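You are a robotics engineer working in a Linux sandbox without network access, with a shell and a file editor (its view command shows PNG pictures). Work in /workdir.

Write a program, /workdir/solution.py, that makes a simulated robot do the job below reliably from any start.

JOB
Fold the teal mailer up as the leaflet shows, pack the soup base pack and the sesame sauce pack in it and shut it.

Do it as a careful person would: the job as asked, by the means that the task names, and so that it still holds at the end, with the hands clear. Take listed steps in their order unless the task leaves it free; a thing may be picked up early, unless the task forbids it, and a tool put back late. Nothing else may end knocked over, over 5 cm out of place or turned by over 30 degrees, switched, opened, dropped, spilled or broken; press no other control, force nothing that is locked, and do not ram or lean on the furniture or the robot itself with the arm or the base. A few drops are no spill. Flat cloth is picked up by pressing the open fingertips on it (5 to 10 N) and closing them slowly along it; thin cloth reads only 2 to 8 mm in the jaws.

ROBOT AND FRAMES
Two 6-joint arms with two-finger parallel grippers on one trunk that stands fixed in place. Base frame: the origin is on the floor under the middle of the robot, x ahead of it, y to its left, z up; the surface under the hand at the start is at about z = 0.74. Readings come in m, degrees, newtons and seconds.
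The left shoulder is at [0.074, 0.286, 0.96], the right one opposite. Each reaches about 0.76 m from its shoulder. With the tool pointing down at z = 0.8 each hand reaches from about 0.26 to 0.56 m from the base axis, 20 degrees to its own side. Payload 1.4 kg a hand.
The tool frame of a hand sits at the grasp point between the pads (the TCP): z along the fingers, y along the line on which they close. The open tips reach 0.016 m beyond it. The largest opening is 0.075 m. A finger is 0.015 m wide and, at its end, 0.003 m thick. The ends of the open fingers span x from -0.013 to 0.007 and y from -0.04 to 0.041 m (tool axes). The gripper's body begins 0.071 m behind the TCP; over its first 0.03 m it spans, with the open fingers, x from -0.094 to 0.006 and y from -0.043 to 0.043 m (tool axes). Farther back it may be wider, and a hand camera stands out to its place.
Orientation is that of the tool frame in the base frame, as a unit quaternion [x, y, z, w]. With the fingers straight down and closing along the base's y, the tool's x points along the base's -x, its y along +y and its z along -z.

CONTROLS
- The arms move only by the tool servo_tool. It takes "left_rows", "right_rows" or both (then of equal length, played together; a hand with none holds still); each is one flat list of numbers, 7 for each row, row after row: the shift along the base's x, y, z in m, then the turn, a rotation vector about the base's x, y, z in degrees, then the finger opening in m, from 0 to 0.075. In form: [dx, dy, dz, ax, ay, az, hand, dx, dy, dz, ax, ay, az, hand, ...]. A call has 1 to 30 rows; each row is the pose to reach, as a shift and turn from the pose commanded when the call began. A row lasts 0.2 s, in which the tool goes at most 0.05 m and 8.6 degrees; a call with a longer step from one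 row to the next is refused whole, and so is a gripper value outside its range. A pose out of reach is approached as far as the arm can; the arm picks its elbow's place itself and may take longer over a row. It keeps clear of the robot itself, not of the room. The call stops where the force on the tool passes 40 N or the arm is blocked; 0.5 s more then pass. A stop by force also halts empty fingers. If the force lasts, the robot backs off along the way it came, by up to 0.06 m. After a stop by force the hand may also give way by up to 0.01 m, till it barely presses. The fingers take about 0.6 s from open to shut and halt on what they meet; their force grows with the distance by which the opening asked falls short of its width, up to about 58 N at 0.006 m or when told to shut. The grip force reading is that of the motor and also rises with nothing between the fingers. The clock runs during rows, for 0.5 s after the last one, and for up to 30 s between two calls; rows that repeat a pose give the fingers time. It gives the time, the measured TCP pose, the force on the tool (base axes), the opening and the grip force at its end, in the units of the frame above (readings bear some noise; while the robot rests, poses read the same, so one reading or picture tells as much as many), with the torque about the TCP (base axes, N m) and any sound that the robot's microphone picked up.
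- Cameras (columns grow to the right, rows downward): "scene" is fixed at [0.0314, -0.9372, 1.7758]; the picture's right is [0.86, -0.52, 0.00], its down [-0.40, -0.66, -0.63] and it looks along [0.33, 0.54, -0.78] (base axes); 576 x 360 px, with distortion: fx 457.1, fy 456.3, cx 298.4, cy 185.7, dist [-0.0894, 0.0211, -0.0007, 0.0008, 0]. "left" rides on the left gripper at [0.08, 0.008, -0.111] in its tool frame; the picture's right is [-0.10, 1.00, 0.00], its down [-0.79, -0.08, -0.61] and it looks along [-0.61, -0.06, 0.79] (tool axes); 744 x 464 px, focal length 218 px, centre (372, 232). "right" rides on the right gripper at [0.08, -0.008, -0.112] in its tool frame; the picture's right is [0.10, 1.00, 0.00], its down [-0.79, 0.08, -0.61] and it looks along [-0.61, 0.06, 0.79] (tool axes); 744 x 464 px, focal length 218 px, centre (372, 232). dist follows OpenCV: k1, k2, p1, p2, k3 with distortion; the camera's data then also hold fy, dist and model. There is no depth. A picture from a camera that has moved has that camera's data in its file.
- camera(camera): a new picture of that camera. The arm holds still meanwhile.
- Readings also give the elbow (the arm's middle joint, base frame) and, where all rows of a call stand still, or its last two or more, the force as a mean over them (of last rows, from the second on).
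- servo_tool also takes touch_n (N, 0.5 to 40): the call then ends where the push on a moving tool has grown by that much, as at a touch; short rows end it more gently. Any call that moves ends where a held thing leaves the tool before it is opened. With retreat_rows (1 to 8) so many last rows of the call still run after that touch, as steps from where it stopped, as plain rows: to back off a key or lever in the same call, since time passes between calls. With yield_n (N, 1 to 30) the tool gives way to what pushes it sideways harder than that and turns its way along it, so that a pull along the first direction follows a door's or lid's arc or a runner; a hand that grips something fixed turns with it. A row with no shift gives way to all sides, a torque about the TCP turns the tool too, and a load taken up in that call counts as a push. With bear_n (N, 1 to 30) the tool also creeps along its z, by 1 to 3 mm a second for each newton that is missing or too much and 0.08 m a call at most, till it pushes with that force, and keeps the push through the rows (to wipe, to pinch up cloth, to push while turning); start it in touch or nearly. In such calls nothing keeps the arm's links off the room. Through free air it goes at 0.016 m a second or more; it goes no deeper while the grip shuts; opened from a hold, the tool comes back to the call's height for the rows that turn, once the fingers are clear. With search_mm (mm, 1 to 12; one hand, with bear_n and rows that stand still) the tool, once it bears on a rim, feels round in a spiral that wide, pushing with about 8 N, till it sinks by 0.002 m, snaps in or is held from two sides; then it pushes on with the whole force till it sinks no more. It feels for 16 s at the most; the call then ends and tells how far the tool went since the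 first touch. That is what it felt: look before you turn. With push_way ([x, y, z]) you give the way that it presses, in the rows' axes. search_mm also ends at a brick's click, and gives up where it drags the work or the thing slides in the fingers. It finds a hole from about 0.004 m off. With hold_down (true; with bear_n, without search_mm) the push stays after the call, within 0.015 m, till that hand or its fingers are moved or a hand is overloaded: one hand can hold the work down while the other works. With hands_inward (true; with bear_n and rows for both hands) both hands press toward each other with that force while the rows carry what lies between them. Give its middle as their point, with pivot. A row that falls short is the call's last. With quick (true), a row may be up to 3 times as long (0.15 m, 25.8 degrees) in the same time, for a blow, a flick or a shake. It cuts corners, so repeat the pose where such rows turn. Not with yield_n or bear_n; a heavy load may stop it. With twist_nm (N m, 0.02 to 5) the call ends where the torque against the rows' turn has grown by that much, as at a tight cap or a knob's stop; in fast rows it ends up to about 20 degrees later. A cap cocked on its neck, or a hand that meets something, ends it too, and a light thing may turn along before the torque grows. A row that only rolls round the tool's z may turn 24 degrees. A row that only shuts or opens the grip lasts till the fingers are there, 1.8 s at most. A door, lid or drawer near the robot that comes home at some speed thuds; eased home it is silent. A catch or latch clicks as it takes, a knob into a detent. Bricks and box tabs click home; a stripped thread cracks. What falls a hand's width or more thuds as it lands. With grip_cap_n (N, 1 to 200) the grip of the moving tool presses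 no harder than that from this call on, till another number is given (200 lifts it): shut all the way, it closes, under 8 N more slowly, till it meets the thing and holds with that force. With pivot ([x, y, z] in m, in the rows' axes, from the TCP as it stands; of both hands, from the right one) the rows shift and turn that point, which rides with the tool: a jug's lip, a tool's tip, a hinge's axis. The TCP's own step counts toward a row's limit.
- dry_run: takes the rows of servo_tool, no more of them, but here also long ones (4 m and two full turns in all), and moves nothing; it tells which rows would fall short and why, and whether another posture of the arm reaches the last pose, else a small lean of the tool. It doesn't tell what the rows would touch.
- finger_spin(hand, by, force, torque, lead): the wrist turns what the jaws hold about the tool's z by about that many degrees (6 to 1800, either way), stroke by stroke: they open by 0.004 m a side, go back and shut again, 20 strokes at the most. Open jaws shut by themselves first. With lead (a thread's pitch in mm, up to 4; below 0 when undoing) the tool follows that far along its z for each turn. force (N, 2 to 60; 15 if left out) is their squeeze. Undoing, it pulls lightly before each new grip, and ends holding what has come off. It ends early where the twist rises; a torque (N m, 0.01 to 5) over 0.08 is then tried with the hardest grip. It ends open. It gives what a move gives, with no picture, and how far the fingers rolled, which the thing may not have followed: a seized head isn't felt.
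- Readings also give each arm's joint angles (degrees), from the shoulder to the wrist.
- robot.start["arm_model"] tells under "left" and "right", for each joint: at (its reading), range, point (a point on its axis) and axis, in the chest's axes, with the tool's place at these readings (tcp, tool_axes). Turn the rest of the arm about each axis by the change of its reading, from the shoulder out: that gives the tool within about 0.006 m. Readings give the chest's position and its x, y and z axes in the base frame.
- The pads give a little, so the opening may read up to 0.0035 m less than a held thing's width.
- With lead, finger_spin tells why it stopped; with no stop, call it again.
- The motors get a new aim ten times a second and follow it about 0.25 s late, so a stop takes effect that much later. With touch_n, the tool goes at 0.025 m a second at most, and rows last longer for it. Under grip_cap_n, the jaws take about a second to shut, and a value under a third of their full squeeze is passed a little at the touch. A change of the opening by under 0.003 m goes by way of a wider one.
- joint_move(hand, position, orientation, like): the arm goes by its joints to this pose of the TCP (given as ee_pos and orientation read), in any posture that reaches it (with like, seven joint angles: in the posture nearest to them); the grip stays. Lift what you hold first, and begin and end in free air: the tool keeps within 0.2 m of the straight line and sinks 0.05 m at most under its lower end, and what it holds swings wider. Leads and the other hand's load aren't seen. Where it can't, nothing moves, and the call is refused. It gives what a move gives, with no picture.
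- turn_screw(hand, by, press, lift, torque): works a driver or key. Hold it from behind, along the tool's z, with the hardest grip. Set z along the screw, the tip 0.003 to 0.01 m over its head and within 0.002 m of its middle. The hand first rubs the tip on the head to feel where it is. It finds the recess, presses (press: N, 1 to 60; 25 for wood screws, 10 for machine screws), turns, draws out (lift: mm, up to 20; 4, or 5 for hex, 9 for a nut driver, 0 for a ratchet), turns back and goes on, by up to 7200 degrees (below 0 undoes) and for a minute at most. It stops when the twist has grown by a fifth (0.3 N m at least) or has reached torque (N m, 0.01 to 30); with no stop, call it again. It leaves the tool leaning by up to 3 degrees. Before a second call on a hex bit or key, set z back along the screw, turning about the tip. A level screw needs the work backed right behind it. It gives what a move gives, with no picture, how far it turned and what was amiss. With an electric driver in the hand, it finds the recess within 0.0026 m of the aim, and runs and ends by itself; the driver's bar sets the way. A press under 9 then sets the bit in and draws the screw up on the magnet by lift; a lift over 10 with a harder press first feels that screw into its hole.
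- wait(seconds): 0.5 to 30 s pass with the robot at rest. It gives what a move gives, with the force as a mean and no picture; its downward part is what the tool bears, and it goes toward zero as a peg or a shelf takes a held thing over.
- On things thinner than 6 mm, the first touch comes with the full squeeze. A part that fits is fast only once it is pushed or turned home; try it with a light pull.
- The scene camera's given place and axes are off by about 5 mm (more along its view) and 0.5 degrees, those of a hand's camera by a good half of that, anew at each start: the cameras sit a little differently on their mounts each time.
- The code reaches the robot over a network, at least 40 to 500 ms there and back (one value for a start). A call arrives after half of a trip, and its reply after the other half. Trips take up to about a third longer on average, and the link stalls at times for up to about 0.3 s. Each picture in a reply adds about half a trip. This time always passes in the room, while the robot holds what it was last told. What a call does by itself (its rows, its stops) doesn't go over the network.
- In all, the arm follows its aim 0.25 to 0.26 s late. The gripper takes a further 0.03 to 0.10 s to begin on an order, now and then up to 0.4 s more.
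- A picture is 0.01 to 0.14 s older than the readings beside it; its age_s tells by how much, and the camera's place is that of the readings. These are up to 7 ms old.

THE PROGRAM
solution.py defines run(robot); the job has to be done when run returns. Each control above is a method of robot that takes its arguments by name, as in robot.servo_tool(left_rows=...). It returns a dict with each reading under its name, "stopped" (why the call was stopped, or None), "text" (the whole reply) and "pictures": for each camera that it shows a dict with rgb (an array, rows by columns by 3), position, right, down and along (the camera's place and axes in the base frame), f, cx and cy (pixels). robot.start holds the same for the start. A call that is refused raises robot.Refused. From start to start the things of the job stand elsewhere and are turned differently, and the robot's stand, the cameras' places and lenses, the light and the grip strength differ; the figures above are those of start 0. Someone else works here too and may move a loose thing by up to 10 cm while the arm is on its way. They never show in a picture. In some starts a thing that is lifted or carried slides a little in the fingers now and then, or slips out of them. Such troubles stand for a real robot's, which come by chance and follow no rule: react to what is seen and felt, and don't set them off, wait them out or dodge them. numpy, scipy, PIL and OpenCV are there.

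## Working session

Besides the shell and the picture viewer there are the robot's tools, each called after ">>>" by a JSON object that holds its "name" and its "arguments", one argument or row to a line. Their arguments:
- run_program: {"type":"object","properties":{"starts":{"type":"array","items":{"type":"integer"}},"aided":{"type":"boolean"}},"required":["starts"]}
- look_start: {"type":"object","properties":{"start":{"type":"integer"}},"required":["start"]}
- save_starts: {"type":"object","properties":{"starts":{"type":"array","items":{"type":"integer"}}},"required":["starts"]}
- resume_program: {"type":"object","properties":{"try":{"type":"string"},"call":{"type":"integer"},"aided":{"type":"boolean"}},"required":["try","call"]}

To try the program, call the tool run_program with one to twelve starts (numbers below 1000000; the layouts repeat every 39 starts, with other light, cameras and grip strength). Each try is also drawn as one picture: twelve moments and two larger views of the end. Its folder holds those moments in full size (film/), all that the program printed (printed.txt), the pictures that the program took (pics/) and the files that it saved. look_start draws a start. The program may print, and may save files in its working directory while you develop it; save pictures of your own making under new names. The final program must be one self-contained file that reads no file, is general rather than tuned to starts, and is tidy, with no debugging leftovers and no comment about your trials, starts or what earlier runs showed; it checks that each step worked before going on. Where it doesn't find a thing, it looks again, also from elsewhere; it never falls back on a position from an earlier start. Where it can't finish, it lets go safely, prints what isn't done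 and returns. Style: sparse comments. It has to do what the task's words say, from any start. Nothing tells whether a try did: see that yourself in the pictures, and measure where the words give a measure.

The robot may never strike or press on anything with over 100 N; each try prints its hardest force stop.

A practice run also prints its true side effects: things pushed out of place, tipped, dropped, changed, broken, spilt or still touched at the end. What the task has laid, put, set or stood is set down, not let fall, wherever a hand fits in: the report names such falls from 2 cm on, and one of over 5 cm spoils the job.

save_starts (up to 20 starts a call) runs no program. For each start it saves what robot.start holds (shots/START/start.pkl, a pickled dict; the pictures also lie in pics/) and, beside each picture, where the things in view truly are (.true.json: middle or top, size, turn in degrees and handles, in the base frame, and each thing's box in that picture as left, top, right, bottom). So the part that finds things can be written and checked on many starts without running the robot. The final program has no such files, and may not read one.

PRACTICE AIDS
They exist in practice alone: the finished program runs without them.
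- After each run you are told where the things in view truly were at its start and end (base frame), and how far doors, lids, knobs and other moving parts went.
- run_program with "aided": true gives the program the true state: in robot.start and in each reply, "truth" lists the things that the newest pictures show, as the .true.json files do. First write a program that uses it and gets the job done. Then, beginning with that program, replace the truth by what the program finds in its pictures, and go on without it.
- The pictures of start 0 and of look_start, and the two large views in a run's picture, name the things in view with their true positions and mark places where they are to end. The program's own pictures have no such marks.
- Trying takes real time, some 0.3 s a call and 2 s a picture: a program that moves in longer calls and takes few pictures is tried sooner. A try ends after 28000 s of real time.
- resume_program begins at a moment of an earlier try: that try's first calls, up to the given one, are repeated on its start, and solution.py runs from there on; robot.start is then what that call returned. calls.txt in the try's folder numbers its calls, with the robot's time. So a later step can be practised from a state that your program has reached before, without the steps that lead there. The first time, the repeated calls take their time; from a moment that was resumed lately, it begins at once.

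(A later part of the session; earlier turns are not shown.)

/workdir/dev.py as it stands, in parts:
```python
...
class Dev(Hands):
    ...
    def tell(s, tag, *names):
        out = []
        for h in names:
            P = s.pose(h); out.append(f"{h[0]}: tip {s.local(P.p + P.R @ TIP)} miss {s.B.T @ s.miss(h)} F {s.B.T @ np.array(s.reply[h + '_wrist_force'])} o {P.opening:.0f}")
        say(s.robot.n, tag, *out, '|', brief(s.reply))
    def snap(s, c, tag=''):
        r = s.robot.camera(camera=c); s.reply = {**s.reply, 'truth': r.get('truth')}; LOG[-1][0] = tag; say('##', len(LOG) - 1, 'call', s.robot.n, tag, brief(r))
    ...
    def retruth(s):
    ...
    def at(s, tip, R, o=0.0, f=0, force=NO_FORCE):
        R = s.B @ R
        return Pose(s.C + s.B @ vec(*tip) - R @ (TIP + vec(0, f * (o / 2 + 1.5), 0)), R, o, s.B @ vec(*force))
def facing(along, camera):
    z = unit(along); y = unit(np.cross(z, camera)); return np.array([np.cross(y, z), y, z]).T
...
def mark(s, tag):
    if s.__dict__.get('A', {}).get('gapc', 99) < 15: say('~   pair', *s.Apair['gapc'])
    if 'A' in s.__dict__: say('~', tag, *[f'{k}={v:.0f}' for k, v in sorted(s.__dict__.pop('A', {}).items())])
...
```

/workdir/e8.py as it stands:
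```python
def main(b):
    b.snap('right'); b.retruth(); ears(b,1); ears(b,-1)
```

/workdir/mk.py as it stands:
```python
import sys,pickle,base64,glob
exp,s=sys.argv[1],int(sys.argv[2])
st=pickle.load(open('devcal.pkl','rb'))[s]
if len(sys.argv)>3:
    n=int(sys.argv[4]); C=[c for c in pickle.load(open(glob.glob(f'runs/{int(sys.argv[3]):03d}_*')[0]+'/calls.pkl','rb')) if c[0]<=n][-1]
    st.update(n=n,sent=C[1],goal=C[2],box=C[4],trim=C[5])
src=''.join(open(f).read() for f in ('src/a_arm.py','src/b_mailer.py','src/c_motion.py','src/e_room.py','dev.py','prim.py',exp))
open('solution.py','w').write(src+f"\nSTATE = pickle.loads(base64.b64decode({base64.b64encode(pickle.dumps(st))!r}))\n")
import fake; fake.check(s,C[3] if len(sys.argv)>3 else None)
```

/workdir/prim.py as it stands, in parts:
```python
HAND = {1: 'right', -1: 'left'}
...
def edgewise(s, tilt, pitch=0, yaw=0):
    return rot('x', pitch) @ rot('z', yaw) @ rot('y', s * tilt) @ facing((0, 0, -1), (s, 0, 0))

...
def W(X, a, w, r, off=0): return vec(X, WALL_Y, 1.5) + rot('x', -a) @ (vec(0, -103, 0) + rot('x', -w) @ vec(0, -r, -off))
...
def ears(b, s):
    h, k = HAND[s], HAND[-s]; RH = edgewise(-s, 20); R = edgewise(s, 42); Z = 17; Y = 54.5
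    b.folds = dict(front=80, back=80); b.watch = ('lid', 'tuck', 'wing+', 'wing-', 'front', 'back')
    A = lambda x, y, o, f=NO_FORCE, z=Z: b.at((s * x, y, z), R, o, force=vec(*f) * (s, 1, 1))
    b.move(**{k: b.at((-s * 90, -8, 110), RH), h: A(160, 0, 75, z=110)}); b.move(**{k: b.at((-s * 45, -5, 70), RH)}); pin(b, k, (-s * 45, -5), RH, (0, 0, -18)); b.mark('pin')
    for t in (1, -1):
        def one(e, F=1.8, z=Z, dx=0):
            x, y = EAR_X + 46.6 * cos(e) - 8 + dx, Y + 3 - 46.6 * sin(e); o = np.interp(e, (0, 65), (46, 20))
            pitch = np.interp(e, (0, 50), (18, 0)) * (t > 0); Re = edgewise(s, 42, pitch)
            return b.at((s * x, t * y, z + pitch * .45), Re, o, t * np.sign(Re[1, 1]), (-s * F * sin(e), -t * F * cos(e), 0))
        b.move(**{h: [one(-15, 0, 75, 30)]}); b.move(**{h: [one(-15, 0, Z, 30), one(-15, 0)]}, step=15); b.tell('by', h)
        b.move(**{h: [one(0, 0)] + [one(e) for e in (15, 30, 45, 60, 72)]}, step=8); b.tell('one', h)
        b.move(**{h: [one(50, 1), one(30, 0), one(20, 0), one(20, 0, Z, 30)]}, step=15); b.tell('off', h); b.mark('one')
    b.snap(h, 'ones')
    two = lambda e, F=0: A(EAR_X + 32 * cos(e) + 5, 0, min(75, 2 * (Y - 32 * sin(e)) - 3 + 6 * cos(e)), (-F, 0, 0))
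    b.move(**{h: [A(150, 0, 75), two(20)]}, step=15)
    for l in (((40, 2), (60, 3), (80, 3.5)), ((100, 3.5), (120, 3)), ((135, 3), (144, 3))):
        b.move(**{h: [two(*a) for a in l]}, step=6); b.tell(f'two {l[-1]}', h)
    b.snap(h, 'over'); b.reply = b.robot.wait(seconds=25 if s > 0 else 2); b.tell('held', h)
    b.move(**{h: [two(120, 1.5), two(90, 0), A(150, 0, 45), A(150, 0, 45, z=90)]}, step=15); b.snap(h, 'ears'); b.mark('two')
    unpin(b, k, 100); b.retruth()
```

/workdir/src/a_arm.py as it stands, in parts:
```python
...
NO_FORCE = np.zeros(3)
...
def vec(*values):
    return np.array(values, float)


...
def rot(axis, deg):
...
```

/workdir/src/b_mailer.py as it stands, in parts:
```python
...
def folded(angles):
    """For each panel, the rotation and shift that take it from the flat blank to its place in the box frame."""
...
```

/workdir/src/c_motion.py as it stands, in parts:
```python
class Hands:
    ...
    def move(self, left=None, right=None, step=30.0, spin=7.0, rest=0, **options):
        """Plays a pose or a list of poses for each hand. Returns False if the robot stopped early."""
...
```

```bash
cd /workdir && sed -i 's/pitch = np.interp(e, (0, 50), (18, 0)) \* (t > 0)/pitch = np.interp(e, (0, 65), (25, 0)) * (t > 0)/; s/(-s \* 45, -5, 70)/(-s * 45, -12, 70)/; s/pin(b, k, (-s \* 45, -5)/pin(b, k, (-s * 45, -12)/' prim.py && python3 mk.py e8.py 38 45 141
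```

```text
~ pin force [  0.   0. -18.]
~ pin gap=124 gapc=110 lbody=75 lcam=77 loff=-71 lslack=27 lx=272 rbody=163 rcam=124 roff=-3 rslack=32 rx=279
~ one gap=50 gapc=64 r:wing+=10 rbody=47 rcam=24 roff=-14 rslack=32 rx=282
~ one gap=50 gapc=63 rbody=70 rcam=31 roff=-18 rslack=35 rx=269
~ two gap=26 gapc=36 r:back=13 r:front=13 r:lid=12 r:wing+=8 rbody=70 rcam=31 roff=-14 rslack=35 rx=299
~ pin force [  0.   0. -18.]
~ pin gap=102 gapc=94 lbody=75 lcam=77 loff=-64 lslack=43 lx=275 r:tuck=13 rbody=75 rcam=77 roff=-50 rslack=40 rx=285
~ one gap=50 gapc=61 l:wing-=10 lbody=47 lcam=24 loff=-12 lslack=38 lx=297
~ one gap=50 gapc=60 lbody=70 lcam=31 loff=-19 lslack=40 lx=277
~ two gap=26 gapc=26 l:back=13 l:front=13 l:lid=12 l:wing-=8 lbody=70 lcam=31 loff=-21 lslack=45 lx=308
fake ok
```

>>> {"name": "resume_program", "arguments": {
  "try": "045_start38",
  "call": 141,
  "aided": true
}}

```text
start 38: the program ran to its end; ended at 397 s after 45 calls; force stops 0; side effects: none; picture: runs/046_start38/film.png
truly, at the start (base frame, m): teal mailer middle [0.376, -0.141, 0.741], turned -92.0 degrees; soup base pack middle [0.367, 0.159, 0.748], turned 19.0 degrees; teal mailer inside top [0.38, -0.141, 0.743], turned -92.0 degrees; sesame sauce pack middle [0.517, 0.159, 0.748], turned 48.0 degrees; teal mailer right front ear middle [0.292, -0.245, 0.741], turned to -0.0 degrees (shut 90.0, open 0.0); teal mailer right outer wall middle [0.371, -0.259, 0.741], turned to -0.0 degrees (shut 90.0, open 0.0); teal mailer front wall middle [0.295, -0.137, 0.741], turned to 0.0 degrees (shut 90.0, open 0.0); teal mailer right wall top middle [0.37, -0.291, 0.741], turned to -0.0 degrees (shut 90.0, open 0.0); teal mailer right inner wall middle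 [0.368, -0.323, 0.741], turned to -0.0 degrees (shut 90.0, open 0.0); teal mailer right back ear middle [0.451, -0.251, 0.741], turned to 0.0 degrees (shut 90.0, open 0.0); teal mailer back wall middle [0.457, -0.144, 0.741], turned to -0.0 degrees (shut 90.0, open 0.0); teal mailer left front ear middle [0.301, -0.03, 0.741], turned to -0.0 degrees (shut 90.0, open 0.0); teal mailer left outer wall middle [0.381, -0.023, 0.741], turned to -0.0 degrees (shut 90.0, open 0.0); teal mailer right lid wing middle [0.532, -0.246, 0.741], turned to 0.0 degrees (shut 90.0, open 0.0); teal mailer left back ear middle [0.46, -0.036, 0.741], turned to 0.0 degrees (shut 90.0, open 0.0); teal mailer lid middle [0.536, -0.147, 0.741], turned to -0.0 degrees (shut 90.0, open 0.0)
truly, at the end (base frame, m): teal mailer middle [0.371, -0.046, 0.741], turned -95.0 degrees; soup base pack middle [0.299, 0.255, 0.748], turned 0.0 degrees; teal mailer inside top [0.375, -0.046, 0.743], turned -95.0 degrees; sesame sauce pack middle [0.492, 0.253, 0.748], turned -1.0 degrees; teal mailer right front ear middle [0.327, -0.129, 0.774], turned to 86.1 degrees (shut 90.0, open 0.0); teal mailer left wall top middle [0.383, 0.105, 0.742], turned to -0.0 degrees (shut 90.0, open 0.0); teal mailer left inner wall middle [0.385, 0.137, 0.742], turned to 0.2 degrees (shut 90.0, open 0.0); teal mailer right back ear middle [0.4, -0.133, 0.774], turned to 89.3 degrees (shut 90.0, open 0.0); teal mailer right lid wing middle [0.441, -0.15, 0.847], turned to 0.2 degrees (shut 90.0, open 0.0); teal mailer lid middle [0.449, -0.052, 0.847], turned to -0.9 degrees (shut 90.0, open 0.0); teal mailer left lid wing middle [0.457, 0.046, 0.847], turned to 0.4 degrees (shut 90.0, open 0.0); teal mailer left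 front ear middle [0.341, 0.046, 0.774], turned to 79.5 degrees (shut 90.0, open 0.0); teal mailer left back ear middle [0.435, 0.057, 0.769], turned to 6.9 degrees (shut 90.0, open 0.0); teal mailer left outer wall middle [0.38, 0.072, 0.742], turned to 0.0 degrees (shut 90.0, open 0.0); teal mailer front wall middle [0.312, -0.041, 0.77], turned to 75.1 degrees (shut 90.0, open 0.0); teal mailer back wall middle [0.429, -0.05, 0.77], turned to 76.0 degrees (shut 90.0, open 0.0)
truly, parts that move: teal mailer right front ear turns from 90 (shut) to 0 (open) degrees: -0 at the start, -1.1 to 144.2 on the way, 86.1 at the end; teal mailer right outer wall turns from 90 (shut) to 0 (open) degrees: -0 at the start, -0 to 0.1 on the way, 0.1 at the end; teal mailer front wall turns from 90 (shut) to 0 (open) degrees: 0 at the start, 0 to 83.8 on the way, 75.1 at the end; teal mailer right wall top turns from 90 (shut) to 0 (open) degrees: -0 at the start, -0 to -0 on the way, -0 at the end; teal mailer right inner wall turns from 90 (shut) to 0 (open) degrees: -0 at the start, -0 to -0 on the way, 0 at the end; teal mailer right back ear turns from 90 (shut) to 0 (open) degrees: 0 at the start, -0.2 to 149.3 on the way, 89.3 at the end; teal mailer back wall turns from 90 (shut) to 0 (open) degrees: -0 at the start, -0 to 77.9 on the way, 76 at the end; teal mailer left front ear turns from 90 (shut) to 0 (open) degrees: -0 at the start, -1.1 to 142.1 on the way, 79.5 at the end
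```

```bash
cd /workdir && ./ll 1 2 3 4 5 6
```

```text
## 0 call 142 box=[369,-42,741],-93,0 bw=76 fw=82 l=1 lfe=-1 rfe=-1 tf=1
box [369.2 -41.8] -92.7
~ pin force [0. 0. -18.]
148 by r: tip [126.6 52.5 18.7] miss [4.6 5.2 0.8] F [2.3 -0.7 1.1] o 46 | box=[369,-42,741],-93,0 bw=76 fw=82 lfe=-1 rfe=-1
149 one r: tip [91.2 -0.7 15.9] miss [-0.2 -2.4 -1.1] F [1.3 1. 0.1] o 20 | box=[369,-42,741],-93,0 bw=78 fw=82 lfe=-1 rbe=92 rfe=-1
150 off r: tip [152.5 22.9 16. ] miss [1.7 0.9 -2.7] F [0.8 -3.1 1. ] o 38 | box=[369,-42,741],-93,0 bw=74 fw=82 lfe=-1 rbe=46 rfe=-1
152 by r: tip [123.6 -44.4 16.4] miss [1.6 0.7 -0.6] F [0.8 0.3 -0.8] o 46 | box=[369,-42,741],-93,0 bw=74 fw=82 lfe=-1 rbe=46 rfe=-1
153 one r: tip [90.4 5.7 20.6] miss [-1. 7.4 3.6] F [0.9 -1. -0.2] o 20 | box=[369,-42,741],-93,0 bw=73 fw=84 lfe=-1 rbe=45 rfe=92
154 off r: tip [152.3 -21.1 15.2] miss [1.5 -0.1 -1.8] F [-1.7 -1.5 1.3] o 38 | box=[369,-42,741],-93,0 bw=73 fw=83 lfe=-1 rbe=45 rfe=46
## 1 call 155 ones box=[369,-42,741],-93,0 bw=73 fw=83 lfe=-1 rbe=45 rfe=46
157 two (80, 3.5) r: tip [91.3 2.1 20.2] miss [-4.3 2.1 3.2] F [2.6 -3.4 0.8] o 44 | box=[369,-42,741],-93,0 bw=74 fw=83 lfe=-1 rbe=91 rfe=91
158 two (120, 3) r: tip [69.7 3.9 21. ] miss [-4.3 3.9 4. ] F [1. -0.7 -0.3] o 47 | box=[369,-42,741],-93,0 bw=71 fw=78 lfe=-1 rbe=129 rfe=125
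159 two (144, 3) r: tip [57.7 3.4 20.9] miss [-6.4 3.4 3.9] F [1.4 -1.2 1.8] o 64 | box=[369,-42,741],-93,0 bw=68 fw=76 lfe=-1 rbe=149 rfe=144
## 2 call 160 over box=[369,-42,741],-93,0 bw=68 fw=76 lfe=-1 rbe=149 rfe=144
161 held r: tip [56.6 3.6 21.4] miss [-7.5 3.6 4.4] F [1. -0.2 1.4] o 64 | box=[369,-41,741],-93,0 bw=68 fw=76 lfe=-1 rbe=149 rfe=144
## 3 call 163 ears box=[369,-41,741],-93,0 bw=68 fw=76 lfe=-1 rbe=89 rfe=86
box [369.3 -41.4] -92.8
~ pin force [0. 0. -18.]
170 by l: tip [-132.9 53. 17.5] miss [-10.8 5.6 -0.4] F [-4.6 -1.2 1.7] o 45 | box=[369,-41,741],-93,0 bw=67 fw=76 lbe=-6 lfe=-1 rbe=89 rfe=86
171 one l: tip [-121.9 41. 29.7] miss [-30.5 39.3 12.7] F [-12.4 -0.6 9.2] o 20 | box=[371,-45,741],-94,0 bw=65 fw=76 lbe=24 lfe=-1 rbe=89 rfe=86
172 off l: tip [-149.3 24.1 18.8] miss [1.5 2.1 0.1] F [1.6 0.9 -2.6] o 38 | box=[371,-46,741],-95,0 bw=76 fw=76 lbe=7 lfe=-1 rbe=89 rfe=86
174 by l: tip [-121.9 -45.7 17.3] miss [0.2 -0.6 0.3] F [-0.4 0.2 0.4] o 46 | box=[371,-46,741],-95,0 bw=76 fw=76 lbe=7 lfe=-1 rbe=89 rfe=86
175 one l: tip [-85. 7.3 23.5] miss [6.4 8.9 6.5] F [-1.6 0.8 2.3] o 20 | box=[371,-46,741],-95,0 bw=76 fw=84 lbe=7 lfe=92 rbe=89 rfe=86
176 off l: tip [-148. -19.9 17. ] miss [2.8 1.1 0. ] F [1.8 2. -0.8] o 38 | box=[371,-46,741],-95,0 bw=76 fw=83 lbe=7 lfe=46 rbe=89 rfe=86
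## 4 call 177 ones box=[371,-46,741],-95,0 bw=76 fw=83 lbe=7 lfe=46 rbe=89 rfe=86
179 two (80, 3.5) l: tip [-85.1 2.5 23.8] miss [10.5 2.5 6.8] F [-3.5 -3.5 1.4] o 44 | box=[371,-46,741],-95,0 bw=76 fw=82 lbe=7 lfe=94 rbe=89 rfe=86
180 two (120, 3) l: tip [-60.5 8. 26.3] miss [13.5 8. 9.3] F [-0.1 3.5 -1.5] o 48 | box=[371,-46,741],-95,0 bw=76 fw=77 lbe=7 lfe=126 rbe=89 rfe=86
181 two (144, 3) l: tip [-50.8 6.9 27. ] miss [13.3 6.9 10. ] F [-1.4 -1.6 1. ] o 64 | box=[371,-46,741],-95,0 bw=76 fw=75 l=-1 lbe=7 lfe=142 rbe=89 rfe=86
## 5 call 182 over box=[371,-46,741],-95,0 bw=76 fw=75 l=-1 lbe=7 lfe=142 rbe=89 rfe=86
183 held l: tip [-50.2 7.8 27.5] miss [13.9 7.8 10.5] F [-1.5 -0.3 0.6] o 64 | box=[371,-46,741],-95,0 bw=76 fw=75 l=-1 lbe=7 lfe=142 rbe=89 rfe=86
## 6 call 185 ears box=[371,-46,741],-95,0 bw=76 fw=75 lbe=7 lfe=80 rbe=89 rfe=86
box [370.9 -45.8] -94.8
```

View /workdir/v/a.png

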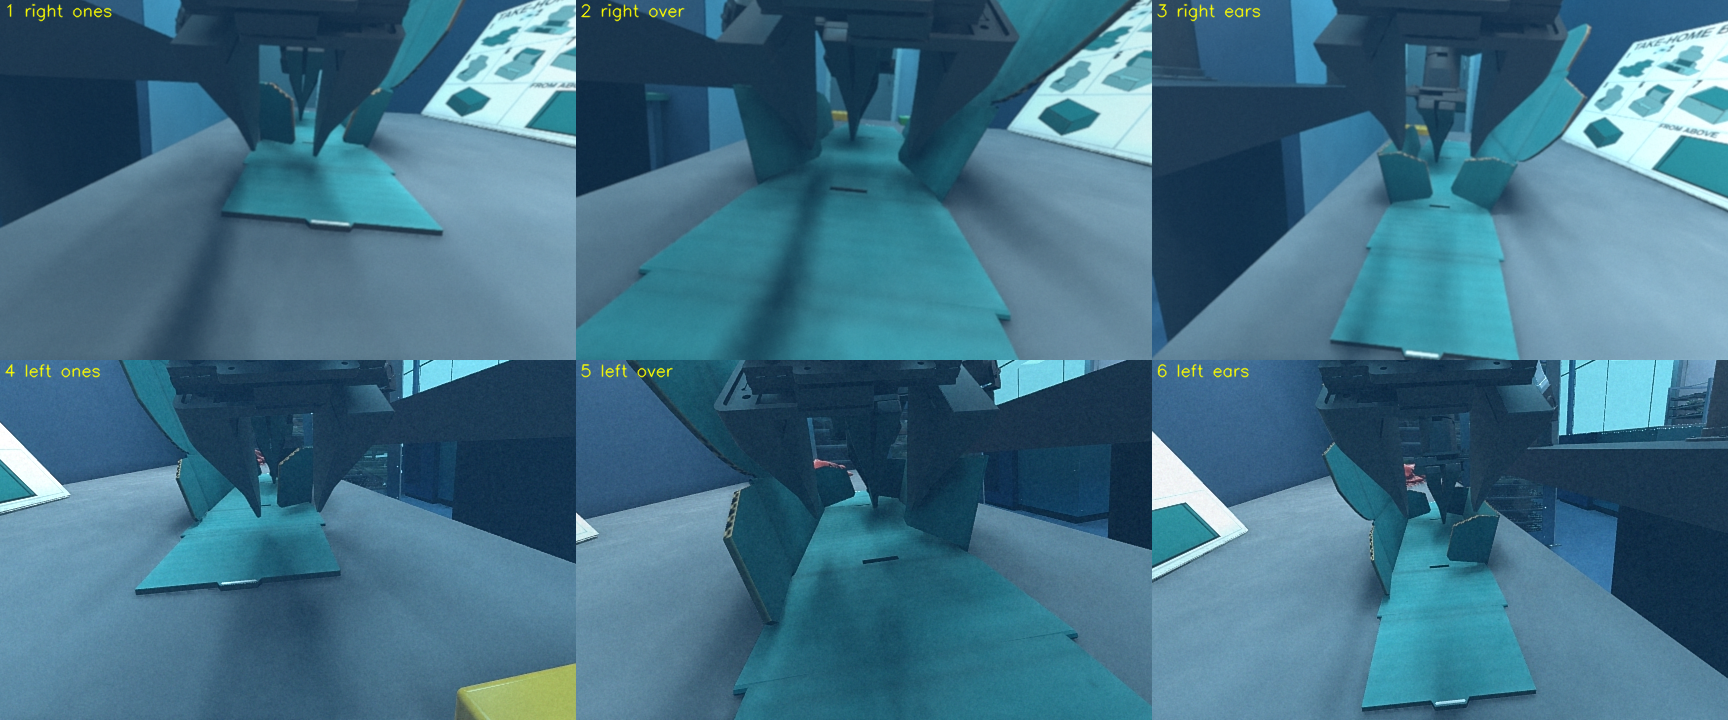

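```bash
cd /workdir && sed -n 160,168p runs/046_start38/calls.txt | cut -c1-150; cat >> prim.py <<'E'
def across(s, tilt, pitch): return rot('x', pitch) @ rot('y', s * tilt) @ facing((0, 0, -1), (0, -1, 0))
def side(b, s):
    h, k = HAND[s], HAND[-s]; X = -35 * s; Y = -24; m = '+-'[s < 0]
    b.folds = dict(front=90, back=80); b.watch = ('lid', 'tuck', 'wing+', 'wing-', 'back')
    G = lambda w, r=28, o=0, up=0, F=NO_FORCE: b.at(W(X, 0, w, r) + vec(0, 0, up), edgewise(-s, 30, 90 - w), o, force=F)
    def A(x, z, tilt, o=0, F=(0, 0), pitch=12):
        R = across(s, tilt, pitch); return b.at((s * x, Y, z), R, o, -s * np.sign(R[0, 1]), (s * F[0], 0, F[1]))
    b.move(**{k: [G(80, 130, 40), G(80, 80, 40)], h: A(245, 60, 45)}); b.move(**{k: G(80, 28, 30)}, step=12); b.move(**{k: G(80)}, rest=4); b.tell('pinched', k)
    b.move(**{k: G(90, up=45), h: A(235, 8, 45)}, step=15); b.tell('lifted', k, h); b.snap(h, 'lifted'); b.mark('lift')
    b.move(**{h: A(188, 8, 45)}, step=15)
    def P(t, p, F, r=190):
        R, c = folded({'outer+': t, 'top+': p / 2, 'inner+': p / 2})['inner+']; q = R @ vec(r, 0, -2) + c; n = R[:, 2] * F
        return A(q[0], q[2], np.interp(p, (20, 90, 130), (45, 15, 5)), np.interp(p, (20, 90, 115, 130), (0, 52, 48, 38)), (n[0], n[2]))
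    D = lambda fx=0: G(90, F=vec(s * fx, 0, -12))
    b.move(**{k: [G(90), D()], h: [P(20, 8, 1.2), P(20, 8, 1.2)]}, step=10); b.tell('down', k, h); b.snap(h, 'down')
    b.move(**{h: [P(t, 12, 1.5) for t in range(30, 91, 10)]}, step=12); b.tell('up', k, h); b.snap(k, 'up'); b.mark('up')
    for l in ((25, 40, 55), (70, 80, 90), (100, 115, 130)):
        b.move(**{h: [P(90, p, 3.5) for p in l]}, step=6); b.tell(f'roll {l[-1]}', k, h)
    b.snap(k, 'rolled'); b.mark('roll')
    b.move(**{h: [A(66, 30, 3, 24, (0, -2)), A(78, 24, 0, 8, (0, -1))]}, step=3, rest=3, grip_cap_n=20); b.tell('shut', k, h); b.snap(k, 'shut'); b.mark('shut')
    b.move(**{h: A(68, 24, 0, 30)}, rest=3, grip_cap_n=200); b.move(**{h: A(68, 90, 0, 30)}); b.snap(h, 'off')
E
cat > e9.py <<'E'
def main(b):
    b.snap('right'); b.retruth(); side(b,1)
E
python3 mk.py e9.py 38 46 164
```

```text
160 324.2 s camera
161 349.9 s wait
162 353.1 s servo_tool
163 353.2 s camera
164 356.4 s servo_tool
165 358.1 s servo_tool
166 359.3 s servo_tool
167 360.3 s servo_tool
168 363.1 s servo_tool
~ lift gap=109 gapc=101 lbody=84 lcam=72 loff=-3 lslack=48 lx=245 rbody=27 rcam=44 roff=-3 rslack=40 rx=197
~ up gap=75 gapc=86 lbody=93 lcam=76 loff=-55 lslack=56 lx=244 rbody=27 rcam=44 roff=-5 rslack=40 rx=198
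~ roll gap=24 gapc=59 r:wing+=14 rbody=110 rcam=129 roff=-20 rslack=46 rx=208
~ shut gap=24 gapc=50 r:lid=13 r:wing+=13 rbody=97 rcam=115 roff=-17 rslack=57 rx=209
fake ok
```

>>> {"name": "resume_program", "arguments": {
  "try": "046_start38",
  "call": 164,
  "aided": true
}}

```text
start 38: the program ran to its end; ended at 384 s after 20 calls; force stops 0; side effects: kit box front is still touched; picture: runs/047_start38/film.png
truly, at the start (base frame, m): teal mailer middle [0.376, -0.141, 0.741], turned -92.0 degrees; soup base pack middle [0.367, 0.159, 0.748], turned 19.0 degrees; teal mailer inside top [0.38, -0.141, 0.743], turned -92.0 degrees; sesame sauce pack middle [0.517, 0.159, 0.748], turned 48.0 degrees; teal mailer right front ear middle [0.292, -0.245, 0.741], turned to -0.0 degrees (shut 90.0, open 0.0); teal mailer right outer wall middle [0.371, -0.259, 0.741], turned to -0.0 degrees (shut 90.0, open 0.0); teal mailer front wall middle [0.295, -0.137, 0.741], turned to 0.0 degrees (shut 90.0, open 0.0); teal mailer right wall top middle [0.37, -0.291, 0.741], turned to -0.0 degrees (shut 90.0, open 0.0); teal mailer right inner wall middle [0.368, -0.323, 0.741], turned to -0.0 degrees (shut 90.0, open 0.0); teal mailer right back ear middle [0.451, -0.251, 0.741], turned to 0.0 degrees (shut 90.0, open 0.0); teal mailer back wall middle [0.457, -0.144, 0.741], turned to -0.0 degrees (shut 90.0, open 0.0); teal mailer left front ear middle [0.301, -0.03, 0.741], turned to -0.0 degrees (shut 90.0, open 0.0); teal mailer left outer wall middle [0.381, -0.023, 0.741], turned to -0.0 degrees (shut 90.0, open 0.0); teal mailer right lid wing middle [0.532, -0.246, 0.741], turned to 0.0 degrees (shut 90.0, open 0.0); teal mailer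 left back ear middle [0.46, -0.036, 0.741], turned to 0.0 degrees (shut 90.0, open 0.0); teal mailer lid middle [0.536, -0.147, 0.741], turned to -0.0 degrees (shut 90.0, open 0.0)
truly, at the end (base frame, m): teal mailer middle [0.367, -0.034, 0.742], turned -93.0 degrees; soup base pack middle [0.299, 0.255, 0.748], turned 0.0 degrees; teal mailer inside top [0.371, -0.034, 0.743], turned -93.0 degrees; sesame sauce pack middle [0.492, 0.253, 0.748], turned -1.0 degrees; teal mailer right inner wall middle [0.362, -0.137, 0.81], turned to 56.7 degrees (shut 90.0, open 0.0); teal mailer front wall middle [0.316, -0.031, 0.771], turned to 91.0 degrees (shut 90.0, open 0.0); teal mailer left front ear middle [0.321, 0.076, 0.77], turned to -1.0 degrees (shut 90.0, open 0.0); teal mailer right wall top middle [0.361, -0.16, 0.79], turned to 39.1 degrees (shut 90.0, open 0.0); teal mailer right front ear middle [0.335, -0.118, 0.769], turned to 87.0 degrees (shut 90.0, open 0.0); teal mailer right outer wall middle [0.362, -0.141, 0.764], turned to 49.6 degrees (shut 90.0, open 0.0); teal mailer right back ear middle [0.405, -0.122, 0.776], turned to 85.6 degrees (shut 90.0, open 0.0); teal mailer left outer wall middle [0.373, 0.084, 0.742], turned to 0.1 degrees (shut 90.0, open 0.0); teal mailer right lid wing middle [0.457, -0.137, 0.842], turned to 0.2 degrees (shut 90.0, open 0.0); teal mailer back wall middle [0.43, -0.037, 0.769], turned to 67.2 degrees (shut 90.0, open 0.0); teal mailer left wall top middle [0.375, 0.117, 0.742], turned to -0.2 degrees (shut 90.0, open 0.0); teal mailer left back ear middle [0.435, 0.071, 0.767], turned to 0.0 degrees (shut 90.0, open 0.0)
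truly, parts that move: teal mailer right front ear turns from 90 (shut) to 0 (open) degrees: -0 at the start, -1.1 to 144.2 on the way, 87 at the end; teal mailer right outer wall turns from 90 (shut) to 0 (open) degrees: -0 at the start, -0 to 90.4 on the way, 49.6 at the end; teal mailer front wall turns from 90 (shut) to 0 (open) degrees: 0 at the start, 0 to 91.2 on the way, 91 at the end; teal mailer right wall top turns from 90 (shut) to 0 (open) degrees: -0 at the start, -0 to 79.8 on the way, 39.1 at the end; teal mailer right inner wall turns from 90 (shut) to 0 (open) degrees: -0 at the start, -0 to 112.1 on the way, 56.7 at the end; teal mailer right back ear turns from 90 (shut) to 0 (open) degrees: 0 at the start, -0.2 to 149.3 on the way, 85.6 at the end; teal mailer back wall turns from 90 (shut) to 0 (open) degrees: -0 at the start, -0 to 77.9 on the way, 67.2 at the end; teal mailer left front ear turns from 90 (shut) to 0 (open) degrees: -0 at the start, -1.1 to -0 on the way, -1 at the end
```

```bash
cd /workdir && ./ll 1 2 3 4 5 6
```

```text
## 0 call 165 box=[369,-41,741],-93,0 bw=68 fw=76 l=-1 lfe=-1 rbe=89 rfe=86
box [369.3 -41.4] -92.8
168 pinched l: tip [-34.4 -55. 30.2] miss [0.6 1.3 1.2] F [-0.8 -1. 1. ] o 2 | box=[371,-42,742],-94,0 bw=67 fw=80 lfe=-1 rbe=89 rfe=86
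169 lifted l: tip [-34.2 -53.1 72.2] miss [0.8 -1.6 -2.3] F [2.9 1.5 -0.2] o 2 r: tip [237.1 -21.2 5.8] miss [1.1 2.6 -1.2] F [0.8 0.3 1.8] o 0 | box=[364,-42,763],-93,23 bw=67 fw=67 lfe=-1 rbe=89 rfe=86
## 1 call 170 lifted box=[364,-42,763],-93,23 bw=67 fw=67 l=-1 lfe=-1 rbe=89 rfe=86
172 down l: tip [-37.6 -52.4 32.5] miss [-2.6 -0.9 3. ] F [-0.2 -0.4 15.9] o 2 r: tip [189.5 -17.3 34.9] miss [5.1 6.5 -2.2] F [2.5 1. 0. ] o 0 | box=[367,-34,742],-93,0 bw=67 fw=91 l=-1 lfe=-1 rbe=89 rfe=86 riw=10 row=12
## 2 call 173 down box=[367,-34,742],-93,0 bw=67 fw=91 l=-1 lfe=-1 rbe=89 rfe=86 riw=10 row=12
174 up l: tip [-37.7 -52.6 32.5] miss [-2.7 -1.1 3. ] F [-0.3 1.8 14.7] o 2 r: tip [83.5 -22.5 100.1] miss [-1.4 1.3 -1.8] F [1.9 1.7 0.5] o 0 | box=[367,-34,741],-93,0 bw=67 fw=91 l=-1 lfe=-1 rbe=89 rfe=89 riw=6 row=85
## 3 call 175 up box=[367,-34,741],-93,0 bw=67 fw=91 lfe=-1 rbe=89 rfe=89 riw=6 row=85 rwt=7
176 roll 55 l: tip [-37.7 -52.6 32.5] miss [-2.7 -1.1 3. ] F [-0.8 0.2 15.6] o 2 r: tip [68.2 -21.3 84.3] miss [-2.4 1.2 1.6] F [1.8 -1.1 2.6] o 26 | box=[367,-34,741],-93,0 bw=67 fw=91 lfe=-1 rbe=91 rfe=90 riw=13 row=90 rwt=30
177 roll 90 l: tip [-37.7 -52.6 32.5] miss [-2.7 -1.1 3. ] F [0.2 0.3 15. ] o 2 r: tip [74.5 -20. 60.6] miss [0. 2.5 -1.1] F [-1. 0.1 2.1] o 52 | box=[367,-34,741],-93,0 bw=67 fw=91 lfe=-1 rbe=90 rfe=89 riw=12 row=83 rwt=80
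178 roll 130 l: tip [-37.4 -52.3 32.6] miss [-2.4 -0.8 3.1] F [0.5 0.7 15.3] o 2 r: tip [75.9 -19.8 40.8] miss [2.8 3.8 -0.4] F [-0.5 -0.3 1.8] o 38 | box=[367,-34,741],-93,0 bw=67 fw=91 lfe=-1 rbe=88 rfe=89 riw=87 row=88 rwt=55
## 4 call 179 rolled box=[367,-34,741],-93,0 bw=67 fw=91 l=-1 lfe=-1 rbe=88 rfe=89 riw=87 row=88
180 shut l: tip [-37.9 -52.8 32.2] miss [-2.9 -1.3 2.7] F [-0.9 1.4 14.2] o 2 r: tip [75.2 -20.3 32.9] miss [-8.3 3.7 8.9] F [-0.8 1.2 6.6] o 15 | box=[367,-34,741],-93,0 bw=67 fw=91 l=-1 lfe=-1 rbe=89 rfe=89 riw=112 row=90
## 5 call 181 shut box=[367,-34,741],-93,0 bw=67 fw=91 l=-1 lfe=-1 rbe=89 rfe=89 riw=112 row=90
## 6 call 184 off box=[367,-34,742],-93,0 bw=67 fw=91 lfe=-1 rbe=86 rfe=87 riw=57 row=50 rwt=39
```

View /workdir/v/a.png

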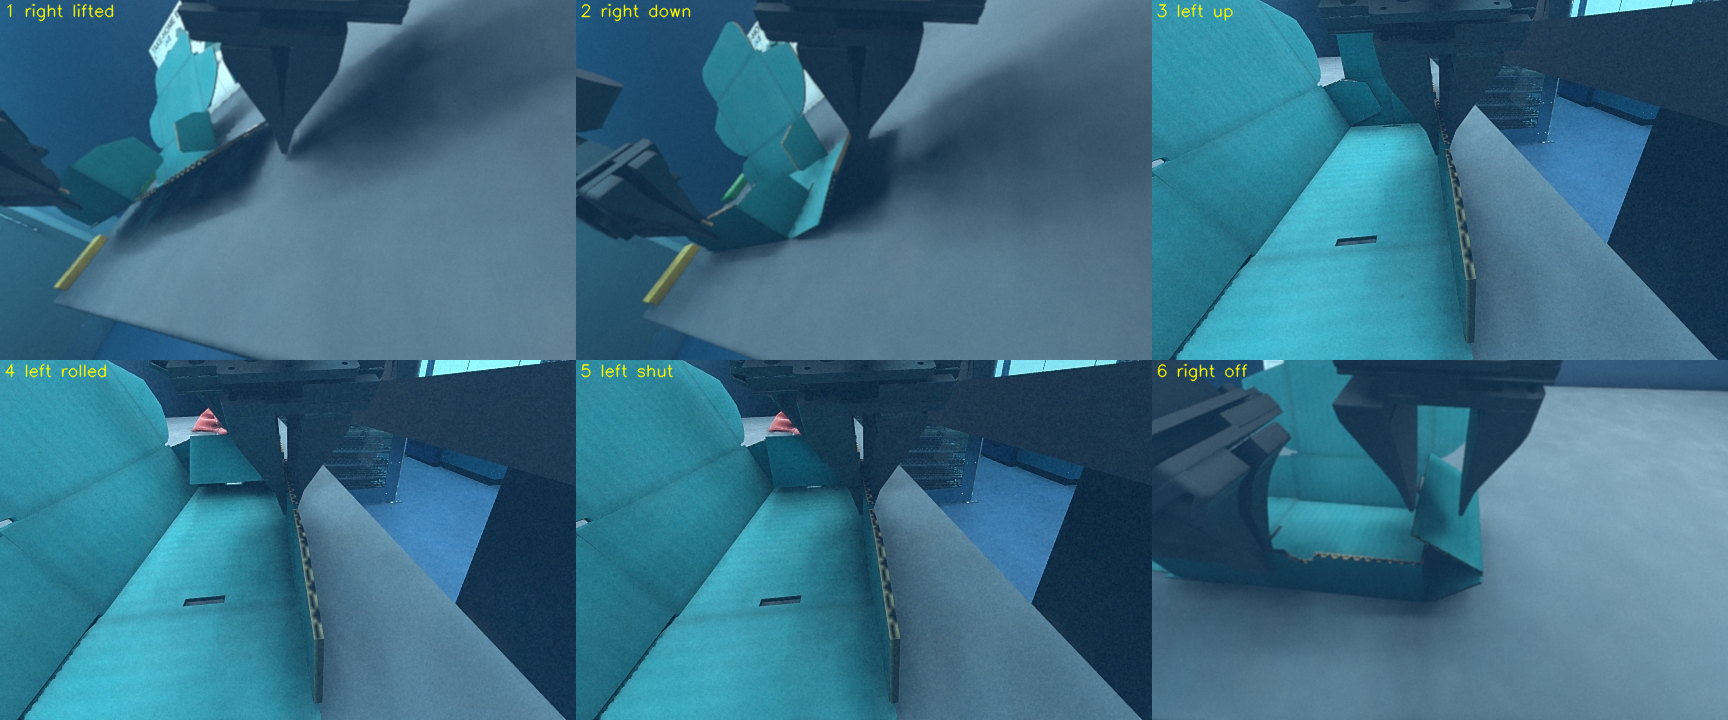

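```bash
cd /workdir && cat > e9.py <<'E'
def main(b):
    s=1;h,k='right','left';Y=-24
    def A(x, z, tilt, o=0, F=(0, 0), pitch=12):
        R = across(s, tilt, pitch); return b.at((s * x, Y, z), R, o, 0, (s * F[0], 0, F[1]))
    b.snap(h); b.retruth()
    for cap in (30,45,200):
        b.move(right=A(85,32,0,0,(0,-2)),rest=4,grip_cap_n=cap); b.tell('cap',h)
    b.snap(k); b.snap(h)
    b.move(right=A(85,32,0,0,(0,-12)),rest=2); b.tell('press',h); b.snap(k)
    b.move(right=A(85,32,0,0)); b.move(right=A(85,32,0,30),rest=3); b.move(right=A(85,90,0,30)); b.snap(h)
E
python3 mk.py e9.py 38 47 181
```

```text
fake ok
```

>>> {"name": "resume_program", "arguments": {
  "try": "047_start38",
  "call": 181,
  "aided": true
}}

```text
start 38: the program ran to its end; ended at 393 s after 12 calls; force stops 0; side effects: kit box front is still touched; picture: runs/048_start38/film.png
truly, at the start (base frame, m): teal mailer middle [0.376, -0.141, 0.741], turned -92.0 degrees; soup base pack middle [0.367, 0.159, 0.748], turned 19.0 degrees; teal mailer inside top [0.38, -0.141, 0.743], turned -92.0 degrees; sesame sauce pack middle [0.517, 0.159, 0.748], turned 48.0 degrees; teal mailer right front ear middle [0.292, -0.245, 0.741], turned to -0.0 degrees (shut 90.0, open 0.0); teal mailer right outer wall middle [0.371, -0.259, 0.741], turned to -0.0 degrees (shut 90.0, open 0.0); teal mailer front wall middle [0.295, -0.137, 0.741], turned to 0.0 degrees (shut 90.0, open 0.0); teal mailer right wall top middle [0.37, -0.291, 0.741], turned to -0.0 degrees (shut 90.0, open 0.0); teal mailer right inner wall middle [0.368, -0.323, 0.741], turned to -0.0 degrees (shut 90.0, open 0.0); teal mailer right back ear middle [0.451, -0.251, 0.741], turned to 0.0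 degrees (shut 90.0, open 0.0); teal mailer back wall middle [0.457, -0.144, 0.741], turned to -0.0 degrees (shut 90.0, open 0.0); teal mailer left front ear middle [0.301, -0.03, 0.741], turned to -0.0 degrees (shut 90.0, open 0.0); teal mailer left outer wall middle [0.381, -0.023, 0.741], turned to -0.0 degrees (shut 90.0, open 0.0); teal mailer right lid wing middle [0.532, -0.246, 0.741], turned to 0.0 degrees (shut 90.0, open 0.0); teal mailer left back ear middle [0.46, -0.036, 0.741], turned to 0.0 degrees (shut 90.0, open 0.0); teal mailer lid middle [0.536, -0.147, 0.741], turned to -0.0 degrees (shut 90.0, open 0.0)
truly, at the end (base frame, m): teal mailer middle [0.367, -0.034, 0.742], turned -93.0 degrees; soup base pack middle [0.299, 0.255, 0.748], turned 0.0 degrees; teal mailer inside top [0.371, -0.034, 0.743], turned -93.0 degrees; sesame sauce pack middle [0.492, 0.253, 0.748], turned -1.0 degrees; teal mailer front wall middle [0.316, -0.031, 0.771], turned to 91.0 degrees (shut 90.0, open 0.0); teal mailer right inner wall middle [0.362, -0.131, 0.803], turned to 73.3 degrees (shut 90.0, open 0.0); teal mailer left front ear middle [0.321, 0.076, 0.77], turned to -1.0 degrees (shut 90.0, open 0.0); teal mailer right wall top middle [0.361, -0.158, 0.791], turned to 38.7 degrees (shut 90.0, open 0.0); teal mailer right front ear middle [0.334, -0.118, 0.769], turned to 87.1 degrees (shut 90.0, open 0.0); teal mailer right outer wall middle [0.362, -0.14, 0.765], turned to 51.9 degrees (shut 90.0, open 0.0); teal mailer right back ear middle [0.405, -0.123, 0.776], turned to 86.0 degrees (shut 90.0, open 0.0); teal mailer left outer wall middle [0.373, 0.084, 0.742], turned to 0.1 degrees (shut 90.0, open 0.0); teal mailer back wall middle [0.431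, -0.037, 0.769], turned to 66.0 degrees (shut 90.0, open 0.0); teal mailer right lid wing middle [0.459, -0.137, 0.841], turned to 0.2 degrees (shut 90.0, open 0.0); teal mailer left wall top middle [0.375, 0.117, 0.742], turned to -0.2 degrees (shut 90.0, open 0.0); teal mailer left back ear middle [0.436, 0.07, 0.767], turned to 0.0 degrees (shut 90.0, open 0.0)
truly, parts that move: teal mailer right front ear turns from 90 (shut) to 0 (open) degrees: -0 at the start, -0 to 90.1 on the way, 87.1 at the end; teal mailer right outer wall turns from 90 (shut) to 0 (open) degrees: -0 at the start, -0 to 90.5 on the way, 51.9 at the end; teal mailer front wall turns from 90 (shut) to 0 (open) degrees: 0 at the start, 0 to 91.2 on the way, 91 at the end; teal mailer right wall top turns from 90 (shut) to 0 (open) degrees: -0 at the start, -0 to 79.8 on the way, 38.7 at the end; teal mailer right inner wall turns from 90 (shut) to 0 (open) degrees: -0 at the start, -0 to 123.9 on the way, 73.3 at the end; teal mailer right back ear turns from 90 (shut) to 0 (open) degrees: 0 at the start, 0 to 90.7 on the way, 86 at the end; teal mailer back wall turns from 90 (shut) to 0 (open) degrees: -0 at the start, -0 to 67.8 on the way, 66 at the end; teal mailer left front ear turns from 90 (shut) to 0 (open) degrees: -0 at the start, -1 to -0 on the way, -1 at the end
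```

```bash
cd /workdir && ./ll 1 2 3 4
```

```text
## 0 call 182 box=[367,-34,741],-93,0 bw=67 fw=91 l=-1 lfe=-1 rbe=89 rfe=89 riw=112 row=90 rwt=55
box [367.4 -33.6] -92.9
183 cap r: tip [84.4 -18.7 32.5] miss [-0.6 5.3 0.5] F [1.4 -0.6 2.4] o 9 | box=[367,-34,741],-93,0 bw=67 fw=91 l=-1 lfe=-1 rbe=90 rfe=90 riw=123 row=90 rwt=54
184 cap r: tip [84.9 -18.8 32.7] miss [-0.1 5.2 0.7] F [-0.6 0.4 2.8] o 8 | box=[367,-34,742],-93,0 bw=67 fw=91 l=-1 lfe=-1 rbe=90 rfe=90 riw=124 row=90 rwt=54
185 cap r: tip [84.7 -19. 32.7] miss [-0.3 5. 0.7] F [0.1 0.3 3.2] o 8 | box=[367,-34,742],-93,0 bw=67 fw=91 l=-1 lfe=-1 rbe=90 rfe=90 riw=124 row=90 rwt=55
## 1 call 186 box=[367,-34,742],-93,0 bw=67 fw=91 l=-1 lfe=-1 rbe=90 rfe=90 riw=124 row=90 rwt=55
## 2 call 187 box=[367,-34,742],-93,0 bw=67 fw=91 l=-1 lfe=-1 rbe=90 rfe=90 riw=124 row=90 rwt=55
188 press r: tip [84.3 -17.5 34. ] miss [-0.7 6.5 2. ] F [-0.8 2.2 13.3] o 8 | box=[367,-34,742],-93,0 bw=66 fw=91 l=-1 lfe=-1 rbe=90 rfe=90 riw=124 row=90 rwt=55
## 3 call 189 box=[367,-34,742],-93,0 bw=66 fw=91 l=-1 lfe=-1 rbe=90 rfe=90 riw=124 row=90 rwt=55
## 4 call 193 box=[367,-34,742],-93,0 bw=66 fw=91 l=-1 lfe=-1 rbe=86 rfe=87 riw=73 row=52 rwt=39
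```

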